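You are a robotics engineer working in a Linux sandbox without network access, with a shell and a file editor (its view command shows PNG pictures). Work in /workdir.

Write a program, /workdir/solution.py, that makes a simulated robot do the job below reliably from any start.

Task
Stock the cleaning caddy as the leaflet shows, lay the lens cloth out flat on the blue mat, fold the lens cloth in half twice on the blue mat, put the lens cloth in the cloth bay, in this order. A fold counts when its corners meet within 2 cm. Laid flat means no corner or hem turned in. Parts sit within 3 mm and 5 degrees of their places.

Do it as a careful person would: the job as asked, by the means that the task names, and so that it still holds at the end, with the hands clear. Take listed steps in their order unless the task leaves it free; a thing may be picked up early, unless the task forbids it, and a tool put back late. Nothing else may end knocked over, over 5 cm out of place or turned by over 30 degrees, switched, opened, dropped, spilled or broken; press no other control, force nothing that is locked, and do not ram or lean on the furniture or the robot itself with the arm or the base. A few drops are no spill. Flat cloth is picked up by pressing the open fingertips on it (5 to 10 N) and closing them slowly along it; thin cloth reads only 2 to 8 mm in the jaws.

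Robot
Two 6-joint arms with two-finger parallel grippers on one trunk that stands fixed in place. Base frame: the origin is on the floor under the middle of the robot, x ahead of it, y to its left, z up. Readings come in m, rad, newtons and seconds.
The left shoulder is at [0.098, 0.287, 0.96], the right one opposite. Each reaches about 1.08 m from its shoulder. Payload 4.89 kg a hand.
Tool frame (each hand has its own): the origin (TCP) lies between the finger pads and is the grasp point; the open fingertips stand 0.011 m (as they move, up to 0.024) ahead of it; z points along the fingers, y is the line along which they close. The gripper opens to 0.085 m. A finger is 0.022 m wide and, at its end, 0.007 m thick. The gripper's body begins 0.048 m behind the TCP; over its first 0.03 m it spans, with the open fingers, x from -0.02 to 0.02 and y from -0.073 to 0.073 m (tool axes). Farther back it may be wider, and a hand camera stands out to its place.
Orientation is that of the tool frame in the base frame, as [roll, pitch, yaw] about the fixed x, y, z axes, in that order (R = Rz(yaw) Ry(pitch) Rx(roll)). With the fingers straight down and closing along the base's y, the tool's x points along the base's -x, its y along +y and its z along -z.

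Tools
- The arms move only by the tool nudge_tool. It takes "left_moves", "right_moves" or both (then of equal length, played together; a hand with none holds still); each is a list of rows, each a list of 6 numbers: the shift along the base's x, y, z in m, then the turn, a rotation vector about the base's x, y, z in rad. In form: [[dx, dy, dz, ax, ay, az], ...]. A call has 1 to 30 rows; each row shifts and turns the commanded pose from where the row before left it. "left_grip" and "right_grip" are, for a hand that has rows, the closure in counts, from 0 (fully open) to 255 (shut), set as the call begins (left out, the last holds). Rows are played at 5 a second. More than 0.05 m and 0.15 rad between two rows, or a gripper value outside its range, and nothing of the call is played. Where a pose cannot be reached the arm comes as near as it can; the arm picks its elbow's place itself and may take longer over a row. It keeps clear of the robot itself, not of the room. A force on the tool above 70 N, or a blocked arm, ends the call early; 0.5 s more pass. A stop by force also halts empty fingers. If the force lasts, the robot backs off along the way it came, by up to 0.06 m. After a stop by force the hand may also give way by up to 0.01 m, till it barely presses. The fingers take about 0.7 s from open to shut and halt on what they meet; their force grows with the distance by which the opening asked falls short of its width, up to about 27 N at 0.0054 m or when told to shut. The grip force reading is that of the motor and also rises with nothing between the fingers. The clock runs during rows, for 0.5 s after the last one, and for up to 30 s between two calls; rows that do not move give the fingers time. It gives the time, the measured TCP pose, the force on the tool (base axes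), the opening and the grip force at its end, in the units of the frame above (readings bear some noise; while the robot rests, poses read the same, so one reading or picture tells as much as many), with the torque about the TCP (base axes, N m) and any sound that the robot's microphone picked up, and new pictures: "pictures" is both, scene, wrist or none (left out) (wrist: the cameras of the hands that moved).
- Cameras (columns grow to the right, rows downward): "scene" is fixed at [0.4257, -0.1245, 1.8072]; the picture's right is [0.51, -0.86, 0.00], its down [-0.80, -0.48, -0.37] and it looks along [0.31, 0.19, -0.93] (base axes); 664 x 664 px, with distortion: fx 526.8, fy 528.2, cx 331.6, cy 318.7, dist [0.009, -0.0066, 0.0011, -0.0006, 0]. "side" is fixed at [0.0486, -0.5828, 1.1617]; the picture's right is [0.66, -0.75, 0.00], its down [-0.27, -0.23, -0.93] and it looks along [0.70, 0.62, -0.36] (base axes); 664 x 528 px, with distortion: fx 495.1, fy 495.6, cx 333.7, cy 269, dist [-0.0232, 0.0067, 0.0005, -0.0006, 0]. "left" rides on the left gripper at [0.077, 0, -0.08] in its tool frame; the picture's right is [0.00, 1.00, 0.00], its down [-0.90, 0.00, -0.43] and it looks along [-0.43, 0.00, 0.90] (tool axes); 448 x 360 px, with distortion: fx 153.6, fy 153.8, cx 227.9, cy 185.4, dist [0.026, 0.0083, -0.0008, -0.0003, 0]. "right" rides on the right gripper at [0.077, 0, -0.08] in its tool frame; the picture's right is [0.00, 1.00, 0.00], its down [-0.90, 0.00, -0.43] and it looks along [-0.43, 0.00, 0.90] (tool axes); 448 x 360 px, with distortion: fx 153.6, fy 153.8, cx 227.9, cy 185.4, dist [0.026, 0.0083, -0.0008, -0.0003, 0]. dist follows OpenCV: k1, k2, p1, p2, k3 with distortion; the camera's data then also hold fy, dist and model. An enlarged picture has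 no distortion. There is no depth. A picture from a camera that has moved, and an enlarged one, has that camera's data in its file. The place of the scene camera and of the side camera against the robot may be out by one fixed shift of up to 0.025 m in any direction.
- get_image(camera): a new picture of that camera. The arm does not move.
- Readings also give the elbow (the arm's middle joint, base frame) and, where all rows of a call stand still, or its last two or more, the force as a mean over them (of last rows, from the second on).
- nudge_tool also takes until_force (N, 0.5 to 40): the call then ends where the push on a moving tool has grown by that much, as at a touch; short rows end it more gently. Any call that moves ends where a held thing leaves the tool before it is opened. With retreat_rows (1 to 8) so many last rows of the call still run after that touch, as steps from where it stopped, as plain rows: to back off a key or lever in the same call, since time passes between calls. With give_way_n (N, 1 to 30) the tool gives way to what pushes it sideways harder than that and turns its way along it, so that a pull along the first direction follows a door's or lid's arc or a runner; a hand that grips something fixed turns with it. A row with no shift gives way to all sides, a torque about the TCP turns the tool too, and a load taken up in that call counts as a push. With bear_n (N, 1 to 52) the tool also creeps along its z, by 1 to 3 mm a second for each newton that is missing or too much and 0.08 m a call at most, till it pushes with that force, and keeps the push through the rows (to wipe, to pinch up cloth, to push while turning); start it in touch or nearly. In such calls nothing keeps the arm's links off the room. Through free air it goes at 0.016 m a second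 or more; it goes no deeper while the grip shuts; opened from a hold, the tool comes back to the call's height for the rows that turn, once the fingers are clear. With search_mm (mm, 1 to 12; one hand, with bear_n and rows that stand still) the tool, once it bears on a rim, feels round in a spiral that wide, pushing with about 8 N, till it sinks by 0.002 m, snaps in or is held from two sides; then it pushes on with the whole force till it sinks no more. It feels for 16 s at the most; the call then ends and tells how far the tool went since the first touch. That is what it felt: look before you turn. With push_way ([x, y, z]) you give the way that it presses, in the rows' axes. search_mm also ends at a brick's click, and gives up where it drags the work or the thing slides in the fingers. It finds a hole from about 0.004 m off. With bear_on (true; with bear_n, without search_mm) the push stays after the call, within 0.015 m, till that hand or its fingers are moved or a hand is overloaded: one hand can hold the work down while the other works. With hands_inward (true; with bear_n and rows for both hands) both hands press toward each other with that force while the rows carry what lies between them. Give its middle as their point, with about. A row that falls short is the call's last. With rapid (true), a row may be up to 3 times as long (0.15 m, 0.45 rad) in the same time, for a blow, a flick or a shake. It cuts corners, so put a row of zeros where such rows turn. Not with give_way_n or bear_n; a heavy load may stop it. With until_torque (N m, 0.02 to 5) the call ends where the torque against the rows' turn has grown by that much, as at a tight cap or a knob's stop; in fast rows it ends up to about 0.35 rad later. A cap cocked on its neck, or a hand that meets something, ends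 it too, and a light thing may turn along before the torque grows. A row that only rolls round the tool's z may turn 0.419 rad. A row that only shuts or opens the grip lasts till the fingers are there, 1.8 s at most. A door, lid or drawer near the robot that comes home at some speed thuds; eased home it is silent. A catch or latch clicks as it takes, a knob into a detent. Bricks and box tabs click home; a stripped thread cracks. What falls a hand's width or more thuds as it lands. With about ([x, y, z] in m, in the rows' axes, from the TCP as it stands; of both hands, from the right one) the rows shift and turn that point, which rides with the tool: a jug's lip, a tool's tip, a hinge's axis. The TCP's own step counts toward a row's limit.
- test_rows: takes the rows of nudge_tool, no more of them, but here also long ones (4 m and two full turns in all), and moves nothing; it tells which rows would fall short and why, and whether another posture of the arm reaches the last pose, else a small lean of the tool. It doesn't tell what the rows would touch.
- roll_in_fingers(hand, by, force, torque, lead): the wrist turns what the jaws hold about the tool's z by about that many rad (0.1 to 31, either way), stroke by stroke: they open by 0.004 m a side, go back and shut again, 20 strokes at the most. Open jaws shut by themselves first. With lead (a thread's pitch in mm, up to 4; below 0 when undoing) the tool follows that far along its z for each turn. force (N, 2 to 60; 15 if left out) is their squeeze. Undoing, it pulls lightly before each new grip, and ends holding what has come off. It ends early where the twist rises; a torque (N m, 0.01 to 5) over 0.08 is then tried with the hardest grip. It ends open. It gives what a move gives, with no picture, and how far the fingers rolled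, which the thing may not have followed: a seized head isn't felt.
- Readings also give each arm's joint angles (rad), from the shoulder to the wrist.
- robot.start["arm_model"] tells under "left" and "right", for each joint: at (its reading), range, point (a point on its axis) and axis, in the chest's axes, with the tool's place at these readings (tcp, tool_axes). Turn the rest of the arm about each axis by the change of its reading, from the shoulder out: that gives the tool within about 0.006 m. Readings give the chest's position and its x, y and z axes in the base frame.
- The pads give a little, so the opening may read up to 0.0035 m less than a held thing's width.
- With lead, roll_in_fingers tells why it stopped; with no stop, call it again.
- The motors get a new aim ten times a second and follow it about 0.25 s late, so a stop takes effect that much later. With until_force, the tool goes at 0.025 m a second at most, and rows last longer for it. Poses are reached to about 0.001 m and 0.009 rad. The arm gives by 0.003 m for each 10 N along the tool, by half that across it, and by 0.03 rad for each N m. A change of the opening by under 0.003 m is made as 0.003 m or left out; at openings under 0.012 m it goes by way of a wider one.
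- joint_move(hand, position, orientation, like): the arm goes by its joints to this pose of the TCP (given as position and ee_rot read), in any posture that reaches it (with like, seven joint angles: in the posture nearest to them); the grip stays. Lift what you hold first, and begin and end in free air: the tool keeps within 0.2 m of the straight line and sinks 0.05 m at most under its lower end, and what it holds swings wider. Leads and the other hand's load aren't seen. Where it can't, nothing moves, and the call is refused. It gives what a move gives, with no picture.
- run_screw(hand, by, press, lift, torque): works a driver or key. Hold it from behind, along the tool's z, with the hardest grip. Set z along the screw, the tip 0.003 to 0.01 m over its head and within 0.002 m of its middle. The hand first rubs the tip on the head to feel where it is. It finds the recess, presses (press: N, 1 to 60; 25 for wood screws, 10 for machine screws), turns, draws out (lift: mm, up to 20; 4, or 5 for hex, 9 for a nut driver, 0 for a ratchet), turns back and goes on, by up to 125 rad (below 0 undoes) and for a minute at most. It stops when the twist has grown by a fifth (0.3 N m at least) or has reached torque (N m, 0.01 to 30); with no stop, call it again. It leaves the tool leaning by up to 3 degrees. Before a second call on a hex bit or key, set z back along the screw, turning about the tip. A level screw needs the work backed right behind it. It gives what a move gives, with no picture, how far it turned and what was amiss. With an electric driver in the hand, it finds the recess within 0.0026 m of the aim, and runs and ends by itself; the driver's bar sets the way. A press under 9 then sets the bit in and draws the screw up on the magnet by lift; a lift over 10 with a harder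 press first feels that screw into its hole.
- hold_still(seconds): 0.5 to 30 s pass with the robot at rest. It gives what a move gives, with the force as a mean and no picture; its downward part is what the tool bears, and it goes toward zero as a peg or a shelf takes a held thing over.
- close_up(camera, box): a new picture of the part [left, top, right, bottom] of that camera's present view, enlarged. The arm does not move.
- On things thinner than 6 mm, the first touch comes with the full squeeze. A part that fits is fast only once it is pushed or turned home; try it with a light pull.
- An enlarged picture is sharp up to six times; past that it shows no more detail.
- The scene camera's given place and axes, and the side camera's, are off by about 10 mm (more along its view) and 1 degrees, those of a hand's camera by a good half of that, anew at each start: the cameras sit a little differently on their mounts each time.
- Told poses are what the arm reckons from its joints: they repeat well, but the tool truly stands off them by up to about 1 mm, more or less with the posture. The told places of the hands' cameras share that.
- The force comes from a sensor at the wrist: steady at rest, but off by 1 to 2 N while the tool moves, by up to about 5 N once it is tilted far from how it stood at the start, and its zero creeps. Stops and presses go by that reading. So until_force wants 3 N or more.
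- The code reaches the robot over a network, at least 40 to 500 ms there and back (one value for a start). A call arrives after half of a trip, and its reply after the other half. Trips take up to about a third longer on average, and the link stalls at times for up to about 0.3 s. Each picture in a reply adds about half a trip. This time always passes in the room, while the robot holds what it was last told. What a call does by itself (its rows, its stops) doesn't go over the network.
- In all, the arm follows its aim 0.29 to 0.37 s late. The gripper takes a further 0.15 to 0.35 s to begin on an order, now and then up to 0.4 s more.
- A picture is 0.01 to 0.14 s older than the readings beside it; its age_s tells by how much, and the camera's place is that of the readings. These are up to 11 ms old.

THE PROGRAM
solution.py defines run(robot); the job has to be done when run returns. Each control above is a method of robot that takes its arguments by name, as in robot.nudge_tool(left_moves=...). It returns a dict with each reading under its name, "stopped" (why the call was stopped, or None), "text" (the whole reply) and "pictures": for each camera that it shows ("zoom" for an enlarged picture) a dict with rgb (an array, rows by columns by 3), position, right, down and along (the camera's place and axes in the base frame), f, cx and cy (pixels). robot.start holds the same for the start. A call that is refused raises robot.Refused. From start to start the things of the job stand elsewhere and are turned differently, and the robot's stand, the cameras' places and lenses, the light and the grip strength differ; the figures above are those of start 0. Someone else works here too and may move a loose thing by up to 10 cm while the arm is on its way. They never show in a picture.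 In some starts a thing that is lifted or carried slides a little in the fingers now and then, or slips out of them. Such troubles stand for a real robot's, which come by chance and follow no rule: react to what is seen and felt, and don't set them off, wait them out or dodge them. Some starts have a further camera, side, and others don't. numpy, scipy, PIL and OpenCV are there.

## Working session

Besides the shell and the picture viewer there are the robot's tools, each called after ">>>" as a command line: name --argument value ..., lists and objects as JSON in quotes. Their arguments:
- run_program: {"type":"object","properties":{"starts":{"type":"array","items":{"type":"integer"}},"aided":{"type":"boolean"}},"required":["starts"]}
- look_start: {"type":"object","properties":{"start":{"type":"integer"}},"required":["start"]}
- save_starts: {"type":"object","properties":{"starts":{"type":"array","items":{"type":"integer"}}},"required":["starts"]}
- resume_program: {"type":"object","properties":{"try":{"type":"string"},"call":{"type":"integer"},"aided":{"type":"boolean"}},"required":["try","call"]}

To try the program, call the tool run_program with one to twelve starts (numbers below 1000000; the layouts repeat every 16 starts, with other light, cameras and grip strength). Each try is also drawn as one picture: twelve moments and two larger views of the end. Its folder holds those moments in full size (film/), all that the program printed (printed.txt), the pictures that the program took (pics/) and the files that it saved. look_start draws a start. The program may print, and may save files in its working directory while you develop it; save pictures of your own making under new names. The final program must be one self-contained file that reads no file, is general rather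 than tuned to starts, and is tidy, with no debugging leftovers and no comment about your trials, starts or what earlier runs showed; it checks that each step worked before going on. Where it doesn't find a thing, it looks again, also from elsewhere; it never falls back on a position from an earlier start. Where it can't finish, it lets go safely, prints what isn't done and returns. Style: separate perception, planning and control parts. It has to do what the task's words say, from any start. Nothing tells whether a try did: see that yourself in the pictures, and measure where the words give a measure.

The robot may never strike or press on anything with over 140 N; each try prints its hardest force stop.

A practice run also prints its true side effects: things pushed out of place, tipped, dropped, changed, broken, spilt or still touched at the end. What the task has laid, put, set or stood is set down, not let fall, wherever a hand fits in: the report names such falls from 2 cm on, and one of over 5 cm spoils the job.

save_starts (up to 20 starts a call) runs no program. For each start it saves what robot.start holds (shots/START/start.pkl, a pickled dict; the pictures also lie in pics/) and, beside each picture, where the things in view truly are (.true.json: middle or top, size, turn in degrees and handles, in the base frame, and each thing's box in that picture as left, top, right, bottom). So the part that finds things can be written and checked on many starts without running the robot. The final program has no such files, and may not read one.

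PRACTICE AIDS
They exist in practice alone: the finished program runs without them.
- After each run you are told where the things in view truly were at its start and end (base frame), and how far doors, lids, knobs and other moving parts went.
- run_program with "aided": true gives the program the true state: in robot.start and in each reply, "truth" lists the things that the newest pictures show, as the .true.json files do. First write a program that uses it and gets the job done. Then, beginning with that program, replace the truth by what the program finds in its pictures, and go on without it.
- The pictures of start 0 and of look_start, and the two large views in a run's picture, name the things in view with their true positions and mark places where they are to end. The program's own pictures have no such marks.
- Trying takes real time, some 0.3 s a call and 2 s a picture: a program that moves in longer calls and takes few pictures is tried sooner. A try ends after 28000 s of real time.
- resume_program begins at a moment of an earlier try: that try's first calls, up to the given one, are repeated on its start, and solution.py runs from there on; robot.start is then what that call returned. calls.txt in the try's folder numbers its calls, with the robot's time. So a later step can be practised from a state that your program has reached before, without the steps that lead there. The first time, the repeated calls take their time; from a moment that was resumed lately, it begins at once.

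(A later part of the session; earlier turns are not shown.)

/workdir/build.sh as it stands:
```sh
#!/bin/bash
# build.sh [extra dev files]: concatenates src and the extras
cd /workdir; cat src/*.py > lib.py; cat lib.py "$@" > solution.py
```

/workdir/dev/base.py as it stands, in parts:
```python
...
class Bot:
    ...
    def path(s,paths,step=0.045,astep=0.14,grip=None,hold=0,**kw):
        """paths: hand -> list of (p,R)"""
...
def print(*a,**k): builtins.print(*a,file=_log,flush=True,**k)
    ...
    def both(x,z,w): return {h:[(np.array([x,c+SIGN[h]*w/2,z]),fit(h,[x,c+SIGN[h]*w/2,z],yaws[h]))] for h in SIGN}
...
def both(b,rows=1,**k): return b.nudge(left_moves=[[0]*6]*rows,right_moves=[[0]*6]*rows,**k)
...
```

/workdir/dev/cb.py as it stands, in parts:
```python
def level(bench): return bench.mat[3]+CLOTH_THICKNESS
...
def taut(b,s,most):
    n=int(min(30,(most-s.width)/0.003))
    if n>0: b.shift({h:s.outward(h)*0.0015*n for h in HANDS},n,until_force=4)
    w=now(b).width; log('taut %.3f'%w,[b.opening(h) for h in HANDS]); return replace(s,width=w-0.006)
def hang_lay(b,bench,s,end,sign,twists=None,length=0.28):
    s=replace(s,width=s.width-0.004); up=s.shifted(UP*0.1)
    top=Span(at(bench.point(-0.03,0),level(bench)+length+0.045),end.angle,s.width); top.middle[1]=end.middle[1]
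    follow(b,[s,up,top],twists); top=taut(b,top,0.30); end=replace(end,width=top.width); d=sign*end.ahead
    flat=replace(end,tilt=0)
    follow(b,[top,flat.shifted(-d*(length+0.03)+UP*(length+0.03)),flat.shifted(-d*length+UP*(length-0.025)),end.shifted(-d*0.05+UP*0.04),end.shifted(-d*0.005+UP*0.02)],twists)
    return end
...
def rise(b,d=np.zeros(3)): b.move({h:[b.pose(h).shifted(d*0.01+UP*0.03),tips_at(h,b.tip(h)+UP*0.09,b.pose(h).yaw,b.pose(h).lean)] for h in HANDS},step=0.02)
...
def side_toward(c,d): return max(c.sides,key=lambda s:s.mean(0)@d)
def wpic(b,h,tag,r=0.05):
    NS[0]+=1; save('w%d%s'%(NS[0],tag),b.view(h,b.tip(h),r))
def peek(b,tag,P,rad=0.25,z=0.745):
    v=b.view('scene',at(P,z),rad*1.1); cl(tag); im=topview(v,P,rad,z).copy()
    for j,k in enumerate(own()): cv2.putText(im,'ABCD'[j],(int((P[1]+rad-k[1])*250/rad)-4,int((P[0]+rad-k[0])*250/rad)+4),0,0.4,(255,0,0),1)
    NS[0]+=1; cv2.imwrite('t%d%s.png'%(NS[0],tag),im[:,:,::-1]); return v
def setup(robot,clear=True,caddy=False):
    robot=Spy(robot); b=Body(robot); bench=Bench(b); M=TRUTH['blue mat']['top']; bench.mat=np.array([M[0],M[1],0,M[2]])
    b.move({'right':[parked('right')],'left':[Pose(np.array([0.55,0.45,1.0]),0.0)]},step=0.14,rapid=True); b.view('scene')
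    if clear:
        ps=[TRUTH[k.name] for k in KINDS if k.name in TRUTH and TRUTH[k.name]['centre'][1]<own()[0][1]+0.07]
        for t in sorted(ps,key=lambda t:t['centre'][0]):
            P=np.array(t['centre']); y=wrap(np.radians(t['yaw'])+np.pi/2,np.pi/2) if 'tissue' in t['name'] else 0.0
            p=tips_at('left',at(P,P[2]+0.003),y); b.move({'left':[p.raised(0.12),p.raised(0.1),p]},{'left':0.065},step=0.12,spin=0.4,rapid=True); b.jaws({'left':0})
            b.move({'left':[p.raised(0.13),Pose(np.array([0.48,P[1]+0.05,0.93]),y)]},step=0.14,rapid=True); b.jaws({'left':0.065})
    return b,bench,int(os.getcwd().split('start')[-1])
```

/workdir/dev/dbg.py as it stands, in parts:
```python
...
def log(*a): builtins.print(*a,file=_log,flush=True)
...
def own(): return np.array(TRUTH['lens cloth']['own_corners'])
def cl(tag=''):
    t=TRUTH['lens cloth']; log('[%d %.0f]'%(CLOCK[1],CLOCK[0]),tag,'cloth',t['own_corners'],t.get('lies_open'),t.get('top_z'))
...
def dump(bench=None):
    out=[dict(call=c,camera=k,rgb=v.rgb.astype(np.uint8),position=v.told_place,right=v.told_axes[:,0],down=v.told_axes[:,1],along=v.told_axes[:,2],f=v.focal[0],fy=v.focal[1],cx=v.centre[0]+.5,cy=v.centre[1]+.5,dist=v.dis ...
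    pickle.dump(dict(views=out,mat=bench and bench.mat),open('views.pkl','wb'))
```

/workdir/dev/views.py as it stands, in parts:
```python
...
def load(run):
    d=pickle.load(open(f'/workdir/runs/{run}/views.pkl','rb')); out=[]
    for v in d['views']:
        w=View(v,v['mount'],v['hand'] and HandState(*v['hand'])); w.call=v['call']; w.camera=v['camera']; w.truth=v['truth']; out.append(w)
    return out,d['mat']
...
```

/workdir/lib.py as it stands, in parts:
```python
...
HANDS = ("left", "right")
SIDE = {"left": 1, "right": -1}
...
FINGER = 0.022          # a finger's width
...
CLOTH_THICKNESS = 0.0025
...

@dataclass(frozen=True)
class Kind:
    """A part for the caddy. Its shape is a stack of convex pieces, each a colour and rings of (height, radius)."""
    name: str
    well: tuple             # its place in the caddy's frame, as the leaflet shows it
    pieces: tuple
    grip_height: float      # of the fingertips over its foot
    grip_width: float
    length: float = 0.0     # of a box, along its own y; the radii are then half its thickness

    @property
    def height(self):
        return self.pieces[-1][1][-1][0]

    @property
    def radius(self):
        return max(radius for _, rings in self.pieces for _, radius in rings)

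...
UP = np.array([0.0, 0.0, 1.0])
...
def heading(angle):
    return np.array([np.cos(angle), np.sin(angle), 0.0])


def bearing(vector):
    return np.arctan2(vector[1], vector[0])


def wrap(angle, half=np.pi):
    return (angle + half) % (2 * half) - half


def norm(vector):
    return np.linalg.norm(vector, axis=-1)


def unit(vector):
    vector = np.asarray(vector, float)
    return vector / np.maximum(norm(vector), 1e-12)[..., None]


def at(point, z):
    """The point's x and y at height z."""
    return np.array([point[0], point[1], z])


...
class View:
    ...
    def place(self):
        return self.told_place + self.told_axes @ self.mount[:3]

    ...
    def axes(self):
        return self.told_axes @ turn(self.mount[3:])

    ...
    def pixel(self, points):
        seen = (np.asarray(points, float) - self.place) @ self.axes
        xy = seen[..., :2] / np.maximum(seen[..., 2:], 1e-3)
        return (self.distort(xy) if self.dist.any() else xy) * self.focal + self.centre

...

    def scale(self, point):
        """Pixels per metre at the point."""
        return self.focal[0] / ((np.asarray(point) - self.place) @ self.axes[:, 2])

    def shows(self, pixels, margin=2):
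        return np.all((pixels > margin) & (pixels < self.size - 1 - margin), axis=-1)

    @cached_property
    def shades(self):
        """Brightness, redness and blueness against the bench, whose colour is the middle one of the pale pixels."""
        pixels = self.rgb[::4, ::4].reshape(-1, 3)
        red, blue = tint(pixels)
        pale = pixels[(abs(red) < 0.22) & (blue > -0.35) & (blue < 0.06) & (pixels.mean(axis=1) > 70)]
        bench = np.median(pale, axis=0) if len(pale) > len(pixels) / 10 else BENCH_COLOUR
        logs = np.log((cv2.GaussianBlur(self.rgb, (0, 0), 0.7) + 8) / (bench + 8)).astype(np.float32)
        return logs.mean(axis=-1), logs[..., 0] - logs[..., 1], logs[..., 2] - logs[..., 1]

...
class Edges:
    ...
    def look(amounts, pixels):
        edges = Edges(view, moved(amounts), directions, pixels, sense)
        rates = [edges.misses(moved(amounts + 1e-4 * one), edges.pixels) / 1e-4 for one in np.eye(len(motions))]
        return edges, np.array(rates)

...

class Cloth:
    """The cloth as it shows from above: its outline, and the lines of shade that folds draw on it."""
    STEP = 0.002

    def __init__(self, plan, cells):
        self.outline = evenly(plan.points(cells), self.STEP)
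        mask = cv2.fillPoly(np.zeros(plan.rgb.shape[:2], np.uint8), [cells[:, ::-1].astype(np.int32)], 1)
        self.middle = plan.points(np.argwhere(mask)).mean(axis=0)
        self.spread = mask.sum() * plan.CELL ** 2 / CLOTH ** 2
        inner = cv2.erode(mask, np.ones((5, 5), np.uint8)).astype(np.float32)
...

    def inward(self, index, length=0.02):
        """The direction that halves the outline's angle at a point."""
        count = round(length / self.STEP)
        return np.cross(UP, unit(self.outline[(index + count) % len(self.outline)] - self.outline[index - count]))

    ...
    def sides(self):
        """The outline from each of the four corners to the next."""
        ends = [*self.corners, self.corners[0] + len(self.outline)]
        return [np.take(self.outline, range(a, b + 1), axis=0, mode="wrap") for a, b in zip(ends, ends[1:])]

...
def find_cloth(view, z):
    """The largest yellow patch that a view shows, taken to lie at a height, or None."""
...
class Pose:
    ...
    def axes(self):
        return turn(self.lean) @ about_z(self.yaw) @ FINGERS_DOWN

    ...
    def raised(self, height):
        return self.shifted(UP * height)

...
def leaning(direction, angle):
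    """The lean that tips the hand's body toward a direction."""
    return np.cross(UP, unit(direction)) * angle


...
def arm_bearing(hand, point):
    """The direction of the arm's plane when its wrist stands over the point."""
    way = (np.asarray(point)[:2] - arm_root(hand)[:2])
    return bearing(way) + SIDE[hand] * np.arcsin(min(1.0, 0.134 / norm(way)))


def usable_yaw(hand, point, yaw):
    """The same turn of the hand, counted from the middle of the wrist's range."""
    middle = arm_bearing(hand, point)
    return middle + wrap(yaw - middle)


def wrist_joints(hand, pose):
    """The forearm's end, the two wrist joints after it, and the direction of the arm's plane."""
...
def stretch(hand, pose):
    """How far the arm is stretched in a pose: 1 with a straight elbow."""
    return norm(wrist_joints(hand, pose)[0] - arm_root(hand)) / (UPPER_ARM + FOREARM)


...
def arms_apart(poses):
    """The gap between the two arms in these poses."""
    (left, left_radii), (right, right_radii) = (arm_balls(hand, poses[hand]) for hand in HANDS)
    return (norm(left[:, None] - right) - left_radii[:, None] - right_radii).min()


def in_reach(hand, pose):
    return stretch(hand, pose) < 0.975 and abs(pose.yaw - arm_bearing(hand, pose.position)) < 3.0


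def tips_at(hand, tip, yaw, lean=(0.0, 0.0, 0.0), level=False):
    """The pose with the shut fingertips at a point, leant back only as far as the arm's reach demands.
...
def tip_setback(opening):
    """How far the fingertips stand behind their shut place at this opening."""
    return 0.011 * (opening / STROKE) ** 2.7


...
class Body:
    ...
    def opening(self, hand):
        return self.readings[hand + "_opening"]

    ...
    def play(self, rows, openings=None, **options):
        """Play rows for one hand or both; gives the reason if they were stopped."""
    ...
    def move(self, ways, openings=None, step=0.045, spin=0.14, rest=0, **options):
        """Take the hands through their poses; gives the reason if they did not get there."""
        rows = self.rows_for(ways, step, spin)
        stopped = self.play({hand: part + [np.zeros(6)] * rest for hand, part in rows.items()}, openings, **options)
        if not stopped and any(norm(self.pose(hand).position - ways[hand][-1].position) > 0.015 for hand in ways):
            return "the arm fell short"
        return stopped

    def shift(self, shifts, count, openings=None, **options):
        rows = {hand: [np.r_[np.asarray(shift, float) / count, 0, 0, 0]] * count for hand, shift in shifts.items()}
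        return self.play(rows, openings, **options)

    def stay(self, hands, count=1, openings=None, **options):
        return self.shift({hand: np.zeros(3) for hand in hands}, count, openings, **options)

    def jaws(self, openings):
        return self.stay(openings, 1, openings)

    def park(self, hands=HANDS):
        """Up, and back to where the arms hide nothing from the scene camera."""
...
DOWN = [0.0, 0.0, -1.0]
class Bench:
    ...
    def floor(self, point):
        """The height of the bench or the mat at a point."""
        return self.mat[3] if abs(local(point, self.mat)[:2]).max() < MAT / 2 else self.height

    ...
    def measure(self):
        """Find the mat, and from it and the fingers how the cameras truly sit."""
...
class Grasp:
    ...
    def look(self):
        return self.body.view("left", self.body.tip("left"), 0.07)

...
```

View /workdir/v/a.png

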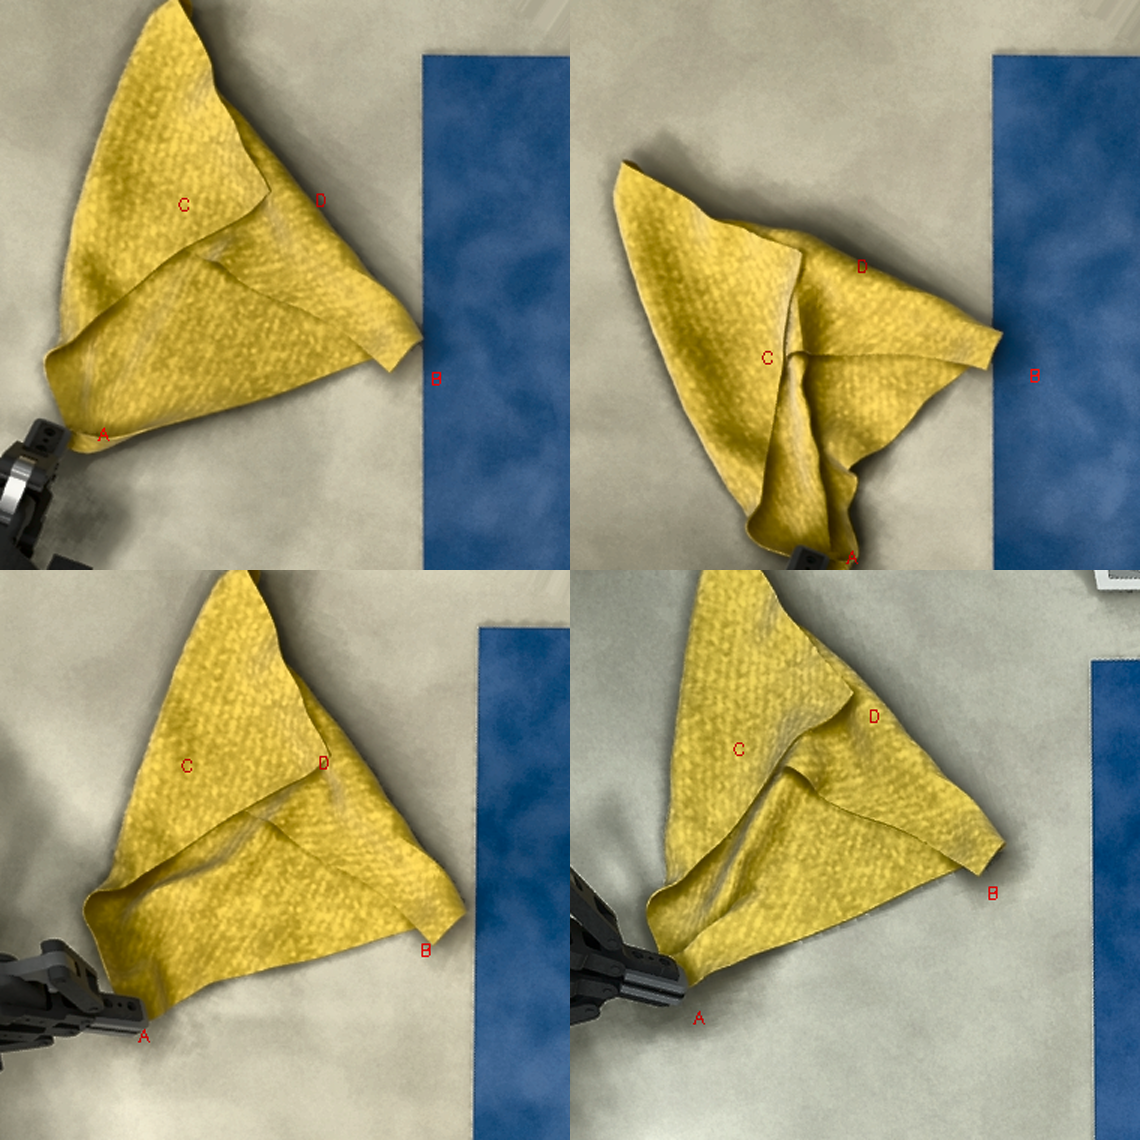

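```bash
cd /workdir && python3 - <<'E'
import re
s=open('src/h_cloth.py').read()
s=s.replace('''class Cloth:
    """The cloth as it shows''','''@dataclass
class Corner:
    """A sharp place of the cloth's outline."""
    point: np.ndarray
    inward: float       # the direction that halves it
    angle: float
    notch: float        # how sharply the outline bends in beside it, as it does where one layer lies across another
    side: int           # 1 if the notch follows it counter-clockwise round the cloth, else -1
    unfolded: np.ndarray    # the shift that would take it back over the next edge, if that is the fold of its flap

    @property
    def turned(self):
        return self.notch > 0.6


class Cloth:
    """The cloth as it shows''')
a=s.index('    def inward(self'); b=s.index('    @cached_property\n    def corners')
s=s[:a]+'''    def at(self, index):
        return np.take(self.outline, index, axis=0, mode="wrap")

    @cached_property
    def tips(self):
        """The outline's sharp places, as indices."""
        bends = self.bends(0.01)
        return np.flatnonzero((bends > 0.8) & (bends == maximum_filter1d(bends, 11, mode="wrap")))

    def corner(self, index):
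        bends = self.bends(0.008)
        runs = {side: 1 + (side * (self.tips - index) % len(self.outline) - 1).astype(np.uint16).min() for side in (1, -1)}
        notches = {side: -np.take(bends, index + side * np.arange(min(runs[side], 13)), mode="wrap").min() for side in runs}
        side = max(notches, key=notches.get)
        point, end = self.at(index), index - side * min(runs[-side], 75)
        across = np.cross(UP, unit(self.at(end - side * 40) - self.at(end - side * 5)))
        before, after = (unit(self.at(index + k * 5) - self.at(index + k)) for k in (-1, 1))
        return Corner(point, bearing(before + after), np.arccos(before @ after), notches[side], side,
                      2 * across * ((self.at(end - side * 5) - point) @ across))

'''+s[b:]
s=s.replace("np.take(self.outline, range(a, b + 1), axis=0, mode=\"wrap\")","self.at(range(a, b + 1))")
s=s.rstrip('\n')+'''


def find_corners(views, z):
    """The corners of the cloth that show in both of two views, each at its own height."""
    seen = []
    for view in views:
        cloth = find_cloth(view, z)
        seen.append([cloth.corner(index) for index in cloth.tips if view.shows(view.pixel(cloth.at(index)), 10)] if cloth else [])
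    corners = []
    for a, b in product(*seen):
        rays = np.column_stack([views[0].place - a.point, b.point - views[1].place])
        shares = np.linalg.lstsq(rays, b.point - a.point, rcond=None)[0]
        point = a.point + shares[0] * rays[:, 0]
        miss = norm(rays @ shares - b.point + a.point)
        if miss < 0.004 and abs(wrap(a.inward - b.inward)) < 0.5 and -0.02 < point[2] - z < 0.05:
            corners.append(replace(max(a, b, key=lambda corner: corner.notch), point=point,
                                   inward=a.inward + wrap(b.inward - a.inward) / 2, angle=(a.angle + b.angle) / 2))
    return corners

'''
open('src/h_cloth.py','w').write(s)
s=open('src/m_arm.py').read()
s=s.replace('''def in_reach(hand, pose):
    return stretch(hand, pose) < 0.975 and abs(pose.yaw - arm_bearing(hand, pose.position)) < 3.0
''','''def overwound(hand, pose):
    """How far a pose's yaw lies beyond the wrist's range."""
    roll = pose.yaw - bearing(wrist_joints(hand, pose)[3])
    return roll - np.clip(roll, -2.98, 2.98)


def in_reach(hand, pose):
    return stretch(hand, pose) < 0.975 and not overwound(hand, pose)
''')
open('src/m_arm.py','w').write(s)
E
cat > src/o_cloth.py <<'E'

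# ---------------------------------------------------------------- planning: hands on the cloth

@dataclass
class Span:
    """The line between the two hands' fingertips, and how the hands stand to it."""
    middle: np.ndarray
    angle: float        # of the way from the right hand to the left
    width: float
    twists: np.ndarray = field(default_factory=lambda: np.array([-np.pi, 0.0]))     # the hands' yaws, less the angle
    tilt: float = 0.0   # of both hands, toward `ahead`

    @classmethod
    def between(cls, left, right):
        return cls((left + right) / 2, np.pi / 2 + wrap(bearing(left - right) - np.pi / 2), norm(left - right))

    @property
    def ahead(self):
        return heading(self.angle - np.pi / 2)

    def outward(self, hand):
        return SIDE[hand] * heading(self.angle)

    def tip(self, hand):
        return self.middle + self.outward(hand) * self.width / 2

    def shifted(self, shift):
        return replace(self, middle=self.middle + shift)

    def toward(self, other, share):
        return Span(*(a + share * (b - a) for a, b in zip(vars(self).values(), vars(other).values())))

    def poses(self, level=False):
        """Both hands' poses, leant apart as far as keeps the arms clear of each other."""
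        for spread in np.arange(0, 0.61, 0.04):
            poses = {hand: unwound(hand, tips_at(hand, self.tip(hand), self.angle + twist,
                                                 leaning(self.outward(hand), spread) + leaning(self.ahead, self.tilt), level))
                     for hand, twist in zip(HANDS, self.twists)}
            if arms_apart(poses) > 0.005:
                break
        return poses


def unwound(hand, pose):
    return replace(pose, yaw=pose.yaw - 1.01 * overwound(hand, pose))


def spans_along(stops, step=0.03):
    """Spans at small steps from each stop to the next."""
    return [a.toward(b, share) for a, b in zip(stops, stops[1:])
            for share in np.linspace(0, 1, int(max(norm(b.middle - a.middle) / step, abs(b.angle - a.angle) / 0.12)) + 2)[1:]]


def on_fingertips(pose):
    """The pose raised so far that the fingertips' lower edge, not their middle, is at its place."""
    return pose.raised(abs(pose.axes[2, :2]) @ [FINGER / 2, 0.007])


def workable(poses):
    return all(in_reach(hand, pose) for hand, pose in poses.items()) and arms_apart(poses) > -0.005


def lookout(hand, point, height):
    """The pose that has the hand's camera about that high over a point, on the far side of the fingers."""
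    yaw = arm_bearing(hand, point) - SIDE[hand] * 2.6
    return unwound(hand, tips_at(hand, point + UP * (height - 0.1) + heading(yaw) * 0.077, yaw))


def corner_turn(hand, corner, way):
    """How far a hand has to turn a corner so that the cloth trails flat behind hands that go along x (way 1) or against it."""
    short = wrap(bearing([-way, -SIDE[hand]]) - corner.inward)
    if not corner.turned:
        return short
    flap = wrap(corner.inward + corner.side * np.pi / 4 + np.pi)
    return -2 * flap + wrap(short + 2 * flap)


def corner_grip(hand, corner, depth, winding):
    """The pose in which the jaws close across a corner, with room in the wrist's range to turn by `winding` after."""
    tip = corner.point + heading(corner.inward) * (depth - FINGER / 2)
    poses = [on_fingertips(tips_at(hand, tip, usable_yaw(hand, tip, corner.inward + half), level=True)) for half in (0, np.pi)]
    return min(poses, key=lambda pose: 9 * (not in_reach(hand, pose)) + abs(pose.yaw + SIDE[hand] * 1.2)
               + 9 * abs(overwound(hand, replace(pose, yaw=pose.yaw + winding))))

E
cat > src/u_cloth.py <<'E'

# ---------------------------------------------------------------- the job: taking hold of the cloth

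def look_at_cloth(bench):
    """The cloth as the scene camera shows it, or None."""
    z = bench.mat[3] + CLOTH_THICKNESS
    cloth = find_cloth(bench.body.view("scene"), z)
    return cloth and find_cloth(bench.body.view("scene", cloth.middle, 0.27), z)


def sight_corners(bench, hand, point, radius):
    """The cloth's corners round a point, from two looks of a hand's camera."""
    body, views = bench.body, []
    point, height = at(point, bench.height + 0.01), 0.13 + 0.9 * radius
    for side in (1, -1):
        aside = side * SIDE[hand] * 0.25 * height * heading(arm_bearing(hand, point) + np.pi / 2)
        body.move({hand: [lookout(hand, point - aside, height)]}, {hand: 0.04}, rest=1)
        views.append(body.view(hand, point, radius))
    corners=find_corners(views, point[2]); cors(corners,views); return corners


def holds(body, hand):
    return body.opening(hand) > 0.001


def come_over(body, poses, opening):
    return body.move({hand: [tips_at(hand, pose.tip + UP * 0.09, pose.yaw, pose.lean), pose.raised(0.025)]
                      for hand, pose in poses.items()}, dict.fromkeys(poses, opening))


def pinch(body, poses, opening, force=7):
    """Press the open fingertips on the cloth and close them along it."""
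    body.move({hand: [pose.raised(0.003 - tip_setback(opening))] for hand, pose in poses.items()},
              dict.fromkeys(poses, opening), step=0.02)
    body.stay(poses, 5, bear_n=force, push_way=DOWN)
    body.stay(poses, 2, dict.fromkeys(poses, 0.0), bear_n=force, push_way=DOWN)
    return all(holds(body, hand) for hand in poses)


def take_raised_corner(bench, hand, corner, winding):
    """Close the jaws across a corner, a little lower each time, so that they catch the top layer alone."""
    body = bench.body
    pose = corner_grip(hand, corner, PAR['depth'][hand], winding)
    if come_over(body, {hand: pose}, 0.04):
        return False
    for drop in np.arange(PAR['drop'][hand], min(0.012, corner.point[2] - bench.floor(corner.point)), 0.001):
        body.move({hand: [pose.raised(-drop)]}, {hand: 0.04}, step=0.015, rest=1)
        if drop==PAR['drop'][hand]: wpic(body,hand,'open')
        body.jaws({hand: 0.02})
        body.jaws({hand: 0.0})
        log('   squeeze',hand,'%.4f'%drop,body.tip(hand),body.opening(hand))
        if holds(body, hand):
            body.move({hand: [pose.raised(0.02)]}, step=0.015)
            wpic(body,hand,'up'); cl('up'); log(body.opening(hand))
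            return holds(body, hand)
        body.jaws({hand: 0.04})
    return False


def span_now(body):
    span = Span.between(*map(body.tip, HANDS))
    return replace(span, twists=np.array([body.pose(hand).yaw - span.angle for hand in HANDS]))


def follow(body, stops, step=0.03, **options):
    poses = [span.poses() for span in spans_along(stops, step)]
    return body.move({hand: [both[hand] for both in poses] for hand in HANDS}, step=1.2 * step, **options)


def draw_taut(body, span, most):
    """Part the hands till the cloth pulls at them; gives the span a little short of that."""
    count = int(min(30, (most - span.width) / 0.003))
    if count > 0:
        body.shift({hand: span.outward(hand) * 0.0015 * count for hand in HANDS}, count, until_force=4)
    log('taut %.3f'%span_now(body).width,[body.opening(h) for h in HANDS])
    return replace(span, width=span_now(body).width - 0.006)

E
cat > dev/e22.py <<'E'
PAR={}
def cors(cs,views):
    T=own(); log('[%d %.0f] corners'%(CLOCK[1],CLOCK[0]))
    for c in cs:
        j=norm(T-c.point).argmin(); log('    ',c.point,'in %.0f ang %.0f notch %.2f side %d'%(np.degrees(c.inward),np.degrees(c.angle),c.notch,c.side),c.unfolded[:2],'ABCD'[j],np.round((c.point-T[j])*1000,1) if norm(c.point-T[j])<0.02 else '')
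def lay(b,bench,turns,way,tilt,bounce,z=0.004):
    s=span_now(b); L=0.29; yaws=np.array([b.pose(h).yaw+turns[h] for h in HANDS])
    end=Span(at(bench.point(way*0.128,0),level(bench)),np.pi/2,0.25,yaws-np.pi/2,way*tilt); d=way*end.ahead; log('yaws',yaws)
    top=replace(end,tilt=0,middle=at(bench.point(-0.08,0),level(bench)+L+0.045),width=max(min(s.width,0.262),0.245))
    log(follow(b,[s,replace(s.shifted(UP*0.08),width=min(s.width,top.width)),top])); top=draw_taut(b,top,0.305); end=replace(end,width=top.width); flat=replace(end,tilt=0)
    if bounce: b.play({h:[[0,0,0.07,0,0,0],[0]*6,[0,0,-0.07,0,0,0],[0]*6]*2 for h in HANDS},rapid=True)
    log(follow(b,[top,flat.shifted(-d*(L+0.02)+UP*(L+0.03)),flat.shifted(-d*L+UP*(L-0.025)),end.shifted(-d*0.05+UP*0.04),end.shifted(-d*0.005+UP*0.02)]))
    P={h:on_fingertips(p).raised(z) for h,p in end.poses().items()}; log(b.move({h:[p] for h,p in P.items()},step=0.01),[(p.yaw,norm(p.lean)) for p in P.values()],[b.opening(h) for h in HANDS])
    b.stay(HANDS,2,{h:0.035 for h in HANDS}); rise(b,d*2)
def run(robot):
    b,bench,n=setup(robot); way,long,bounce,dA,dB,d2,w2,t2=VAR[n]; log(VAR[n]); PAR.update(depth={'left':dA,'right':dB},drop={'left':0.002,'right':0.005})
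    try:
        bench.measure(); log(bench.mat); b.park(); c=look_at_cloth(bench)
        cs=sight_corners(bench,'left',c.middle,0.19); A=max(cs,key=lambda k:min(k.notch,1)+50*k.point[2])
        a=min(sight_corners(bench,'left',A.point,0.05),key=lambda k:norm(k.point-A.point)); a=replace(A,point=a.point,inward=a.inward)
        tl=corner_turn('left',a,1) if way>0 else wrap(corner_turn('left',a,-1)); log('turn',tl)
        if not take_raised_corner(bench,'left',a,tl): return
        p=b.pose('left'); u=a.unfolded; T=at(p.tip,a.point[2])
        log(b.move({'left':[tips_at('left',T+u*k+UP*h,p.yaw,leaning(u,t)) for k,h,t in ((0.4,0.06,0.35),(0.8,0.04,0.7),(1.15,0.012,0.9))]},step=0.02)); peek(b,'back',T+[-0.08,-0.12,0])
        c=look_at_cloth(bench); H=b.tip('left'); cs=[c.corner(i) for i in c.tips]; cors(cs,None)
        def fit(k): return min(k.notch,1)-abs(norm(k.point-H)-0.26)*15
        B=max(cs,key=fit); B=max(sight_corners(bench,'right',B.point,0.07),key=fit)
        tr=corner_turn('right',B,1) if way>0 else wrap(corner_turn('right',B,-1)); tr=tr if long else wrap(tr); log('turn',tr)
        if not take_raised_corner(bench,'right',B,tr): return
        lay(b,bench,{'left':tl,'right':tr},way,0 if way>0 else 0.8,bounce); c=look(b,bench,'r1')
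        side=side_toward(c,np.array([-1.,0,0])); ks={}; P={}
        for h,k in zip(HANDS,sorted((side[0],side[-1]),key=lambda p:-p[1])):
            k=min(sight_corners(bench,h,k,0.05),key=lambda q:norm(q.point-k)); ks[h]=k=replace(k,point=at(k.point,bench.floor(k.point)+CLOTH_THICKNESS),notch=0); P[h]=corner_grip(h,k,d2,corner_turn(h,k,-1)); b.move({h:[P[h].raised(0.08)]})
        come_over(b,P,w2); ok=pinch(b,P,w2,5); log('pinch',[b.opening(h) for h in HANDS]); b.move({h:[P[h].raised(0.025)] for h in HANDS},step=0.015); wpic(b,'left','flat'); log([b.opening(h) for h in HANDS])
        if not all(holds(b,h) for h in HANDS): return
        lay(b,bench,{h:corner_turn(h,ks[h],-1) for h in HANDS},-1,t2,0); look(b,bench,'r2')
    finally: dump(bench)
VAR={14:(1,1,0,.016,.016,.020,.024,.3),30:(1,1,1,.016,.016,.024,.03,.8),46:(1,0,0,.016,.018,.030,.035,.3),62:(1,1,0,.019,.018,.024,.024,.0),
     1:(1,1,0,.016,.016,.030,.03,.8),2:(1,1,0,.016,.016,.024,.03,.3),11:(1,0,1,.019,.014,.020,.03,.8),12:(1,1,0,.019,.016,.024,.035,.5),
     78:(-1,0,0,.016,.016,.030,.035,.5),94:(-1,0,1,.014,.016,.016,.03,.5),17:(-1,0,0,.019,.018,.024,.024,.8),18:(-1,0,0,.016,.014,.036,.04,.5)}
E
python3 - <<'E'
s=open('/workdir/dev/cb.py').read()
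import re
for n in ('follow','pinch','over','now','taut','hang_lay','down'):
    s=re.sub(r'def %s\(.*?(?=^def )'%n,'',s,flags=re.S|re.M)
s=s.replace("P=np.array(t['centre']); y=","P=np.array(t['centre']); P[2]-=0.012*('blower' in t['name']); y=")
open('/workdir/dev/cb.py','w').write(s)
E
./build.sh dev/dbg.py dev/cb.py dev/e22.py; cat dev/views.py; cat > dev/t17.py <<'E'
import sys; sys.path.insert(0,'/workdir'); sys.path.insert(0,'/workdir/dev')
from lib import *
from views import load
np.set_printoptions(precision=4,suppress=True)
for r in ('024_start14','024_start2'):
    V=load(r)
    V=V[0] if isinstance(V,tuple) else V
    print([ (i,type(v)) for i,v in enumerate(V)][:1])
E
python3 dev/t17.py
```

```text
import sys; sys.path.insert(0,'/workdir')
from lib import *
import pickle
np.set_printoptions(precision=4,suppress=True,linewidth=170)
def load(run):
    d=pickle.load(open(f'/workdir/runs/{run}/views.pkl','rb')); out=[]
    for v in d['views']:
        w=View(v,v['mount'],v['hand'] and HandState(*v['hand'])); w.call=v['call']; w.camera=v['camera']; w.truth=v['truth']; out.append(w)
    return out,d['mat']
def sheet(ims,cols,name,h=300):
    ims=[cv2.resize(np.ascontiguousarray(i).astype(np.uint8),(int(h*1.25),h),interpolation=cv2.INTER_AREA) for i in ims]
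    while len(ims)%cols: ims.append(ims[0]*0)
    cv2.imwrite('/workdir/v/'+name+'.png',np.vstack([np.hstack(ims[k:k+cols]) for k in range(0,len(ims),cols)])[:,:,::-1])
[(0, <class 'lib.View'>)]
[(0, <class 'lib.View'>)]
```

```bash
cd /workdir && cat > dev/t17.py <<'E'
import sys; sys.path.insert(0,'/workdir/dev')
from views import *
for r in ('024_start14','024_start2','024_start1'):
    V,mat=load(r)
    for v in [v for v in V if v.camera=='left'][-1:]+[v for v in V if v.camera=='scene' and not v.dist.any()][1:2]:
        c=find_cloth(v,0.752); print(r,v.camera,v.truth['lens cloth']['own_corners'][:2])
        for i in c.tips:
            k=c.corner(i); print('   ',k.point[:2],'in %.0f ang %.0f notch %.2f side %d'%(np.degrees(k.inward),np.degrees(k.angle),k.notch,k.side),k.unfolded[:2],round(np.degrees(corner_turn('left',k,1))))
for h,p in (('left',[0.9,0.27,0.75]),('left',[0.96,0.45,0.75]),('right',[0.858,0.186,0.75]),('right',[0.67,-0.25,0.75]),('left',[0.67,0.02,0.75])):
    for H in (0.3,0.18):
        q=lookout(h,np.array(p),H); print(h,p,q.position+q.axes@[0.077,0,-0.08],q.yaw,q.lean,in_reach(h,q))
E
python3 dev/t17.py
```

```text
024_start14 left [[0.894, 0.351, 0.756], [0.889, 0.133, 0.741]]
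    [0.8698 0.1126] in 104 ang 118 notch 0.01 side 1 [-0.0533 -0.0046] 121
    [0.8854 0.1369] in -168 ang 103 notch 1.42 side 1 [-0.0586 -0.0205] 33
    [1.0215 0.2545] in 156 ang 90 notch 0.04 side 1 [-0.1706  0.0638] 69Traceback (most recent call last):
  File "/workdir/dev/t17.py", line 8, in <module>
    k=c.corner(i); print('   ',k.point[:2],'in %.0f ang %.0f notch %.2f side %d'%(np.degrees(k.inward),np.degrees(k.angle),k.notch,k.side),k.unfolded[:2],round(np.degrees(corner_turn('left',k,1))))
  File "/workdir/lib.py", line 820, in corner
    point, end = self.at(index), index - side * min(runs[-side], 75)
                                         ~~~~~^~~~~~~~~~~~~~~~~~~~~~
OverflowError: Python integer -1 out of bounds for uint16
```

```bash
cd /workdir && python3 - <<'E'
s=open('src/h_cloth.py').read()
s=s.replace("1 + (side * (self.tips - index) % len(self.outline) - 1).astype(np.uint16).min()","1 + ((side * (self.tips - index) - 1) % len(self.outline)).min()")
open('src/h_cloth.py','w').write(s)
E
./build.sh dev/dbg.py dev/cb.py dev/e22.py; python3 dev/t17.py
```

```text
024_start14 left [[0.894, 0.351, 0.756], [0.889, 0.133, 0.741]]
    [0.8698 0.1126] in 104 ang 118 notch 0.01 side 1 [-0.0533 -0.0046] 121
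    [0.8854 0.1369] in -168 ang 103 notch 1.42 side 1 [-0.0586 -0.0205] 33
    [1.0215 0.2545] in 156 ang 90 notch 0.04 side 1 [-0.1706  0.0638] 69
    [0.8902 0.3524] in -142 ang 94 notch 1.10 side -1 [-0.1364 -0.0122] 7
    [0.8189 0.3633] in -32 ang 74 notch 0.24 side 1 [0.0059 0.0147] -103
024_start14 scene [[0.894, 0.351, 0.756], [0.889, 0.133, 0.741]]
    [0.8534 0.12  ] in 49 ang 126 notch 0.07 side 1 [-0.0261 -0.0019] 176
    [0.8744 0.116 ] in 108 ang 117 notch 0.07 side -1 [-0.0137  0.0103] 117
    [0.8879 0.1327] in -175 ang 101 notch 1.35 side 1 [-0.05  -0.022] 40
    [1.044  0.2615] in 139 ang 75 notch 0.53 side -1 [0.0083 0.0175] 86
    [0.8932 0.3533] in -145 ang 95 notch 1.17 side -1 [-0.1408 -0.0118] 10
    [0.8202 0.3638] in -32 ang 81 notch 0.18 side 1 [0.0051 0.0133] -103
024_start2 left [[0.944, 0.351, 0.756], [0.939, 0.133, 0.741]]
    [0.9193 0.1134] in 101 ang 117 notch 0.07 side 1 [-0.0563 -0.0041] 124
    [0.9365 0.1367] in -172 ang 100 notch 1.30 side 1 [-0.0603 -0.0208] 37
    [1.0892 0.2609] in 155 ang 92 notch 0.04 side -1 [0.0107 0.0231] 70
    [0.9423 0.3531] in -140 ang 102 notch 1.04 side -1 [-0.1402 -0.0126] 5
    [0.8694 0.3646] in -29 ang 74 notch 0.23 side 1 [0.0044 0.0114] -106
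024_start2 scene [[0.944, 0.351, 0.756], [0.939, 0.133, 0.741]]
    [0.9262 0.1172] in 119 ang 112 notch -0.06 side 1 [-0.0654 -0.0057] 106
    [0.9335 0.1311] in -175 ang 112 notch 1.20 side 1 [-0.0386 -0.0181] 40
    [1.1002 0.2645] in 163 ang 87 notch 0.34 side -1 [-0.0013 -0.0025] 62
    [0.9464 0.3537] in -146 ang 86 notch 1.31 side -1 [-0.1482 -0.0129] 11
    [0.8733 0.3655] in -43 ang 102 notch 0.16 side 1 [0.0053 0.013 ] -92
024_start1 left [[0.894, 0.301, 0.756], [0.889, 0.083, 0.741]]
    [0.8679 0.062 ] in 98 ang 123 notch 0.07 side 1 [-0.0509 -0.004 ] 127
    [0.8868 0.0861] in -173 ang 103 notch 1.33 side 1 [-0.0634 -0.0195] 38
    [1.0405 0.2111] in 152 ang 88 notch 0.08 side -1 [0.011  0.0243] 73
    [0.8926 0.3026] in -140 ang 101 notch 1.08 side -1 [-0.1399 -0.0126] 5
    [0.8194 0.3141] in -29 ang 73 notch 0.27 side 1 [0.0047 0.0121] -106
024_start1 scene [[0.894, 0.301, 0.756], [0.889, 0.083, 0.741]]
    [0.8512 0.0719] in 51 ang 123 notch 0.06 side 1 [-0.0295 -0.0016] 174
    [0.8761 0.0672] in 117 ang 118 notch 0.06 side -1 [-0.0173  0.0138] 108
    [0.8846 0.0801] in -176 ang 105 notch 1.16 side 1 [-0.0397 -0.0185] 41
    [1.0487 0.2145] in 165 ang 100 notch 0.55 side -1 [-0.0026 -0.0049] 60
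    [0.8958 0.3035] in -145 ang 84 notch 1.27 side -1 [-0.1457 -0.0127] 10
    [0.823  0.3159] in -39 ang 99 notch 0.09 side 1 [0.0051 0.0124] -96
left [0.9, 0.27, 0.75] [0.9   0.27  1.053] -2.619016478068607 [0. 0. 0.] True
left [0.9, 0.27, 0.75] [0.9   0.27  0.933] -2.619016478068607 [0. 0. 0.] True
left [0.96, 0.45, 0.75] [0.96  0.45  1.053] -2.4173180401050254 [0. 0. 0.] True
left [0.96, 0.45, 0.75] [0.96  0.45  0.933] -2.4173180401050254 [0. 0. 0.] True
right [0.858, 0.186, 0.75] [0.8317 0.1696 1.0667] 3.1153570820135195 [ 0.1483 -0.2375  0.    ] True
right [0.858, 0.186, 0.75] [0.8415 0.1757 0.9428] 3.1153570820135195 [ 0.0953 -0.1527  0.    ] True
right [0.67, -0.25, 0.75] [ 0.67  -0.25   1.053] 2.6585719696247088 [0. 0. 0.] True
right [0.67, -0.25, 0.75] [ 0.67  -0.25   0.933] 2.6585719696247088 [0. 0. 0.] True
left [0.67, 0.02, 0.75] [0.67  0.02  1.053] -2.995649419741404 [0. 0. 0.] True
left [0.67, 0.02, 0.75] [0.67  0.02  0.933] -2.995649419741404 [0. 0. 0.] True
```

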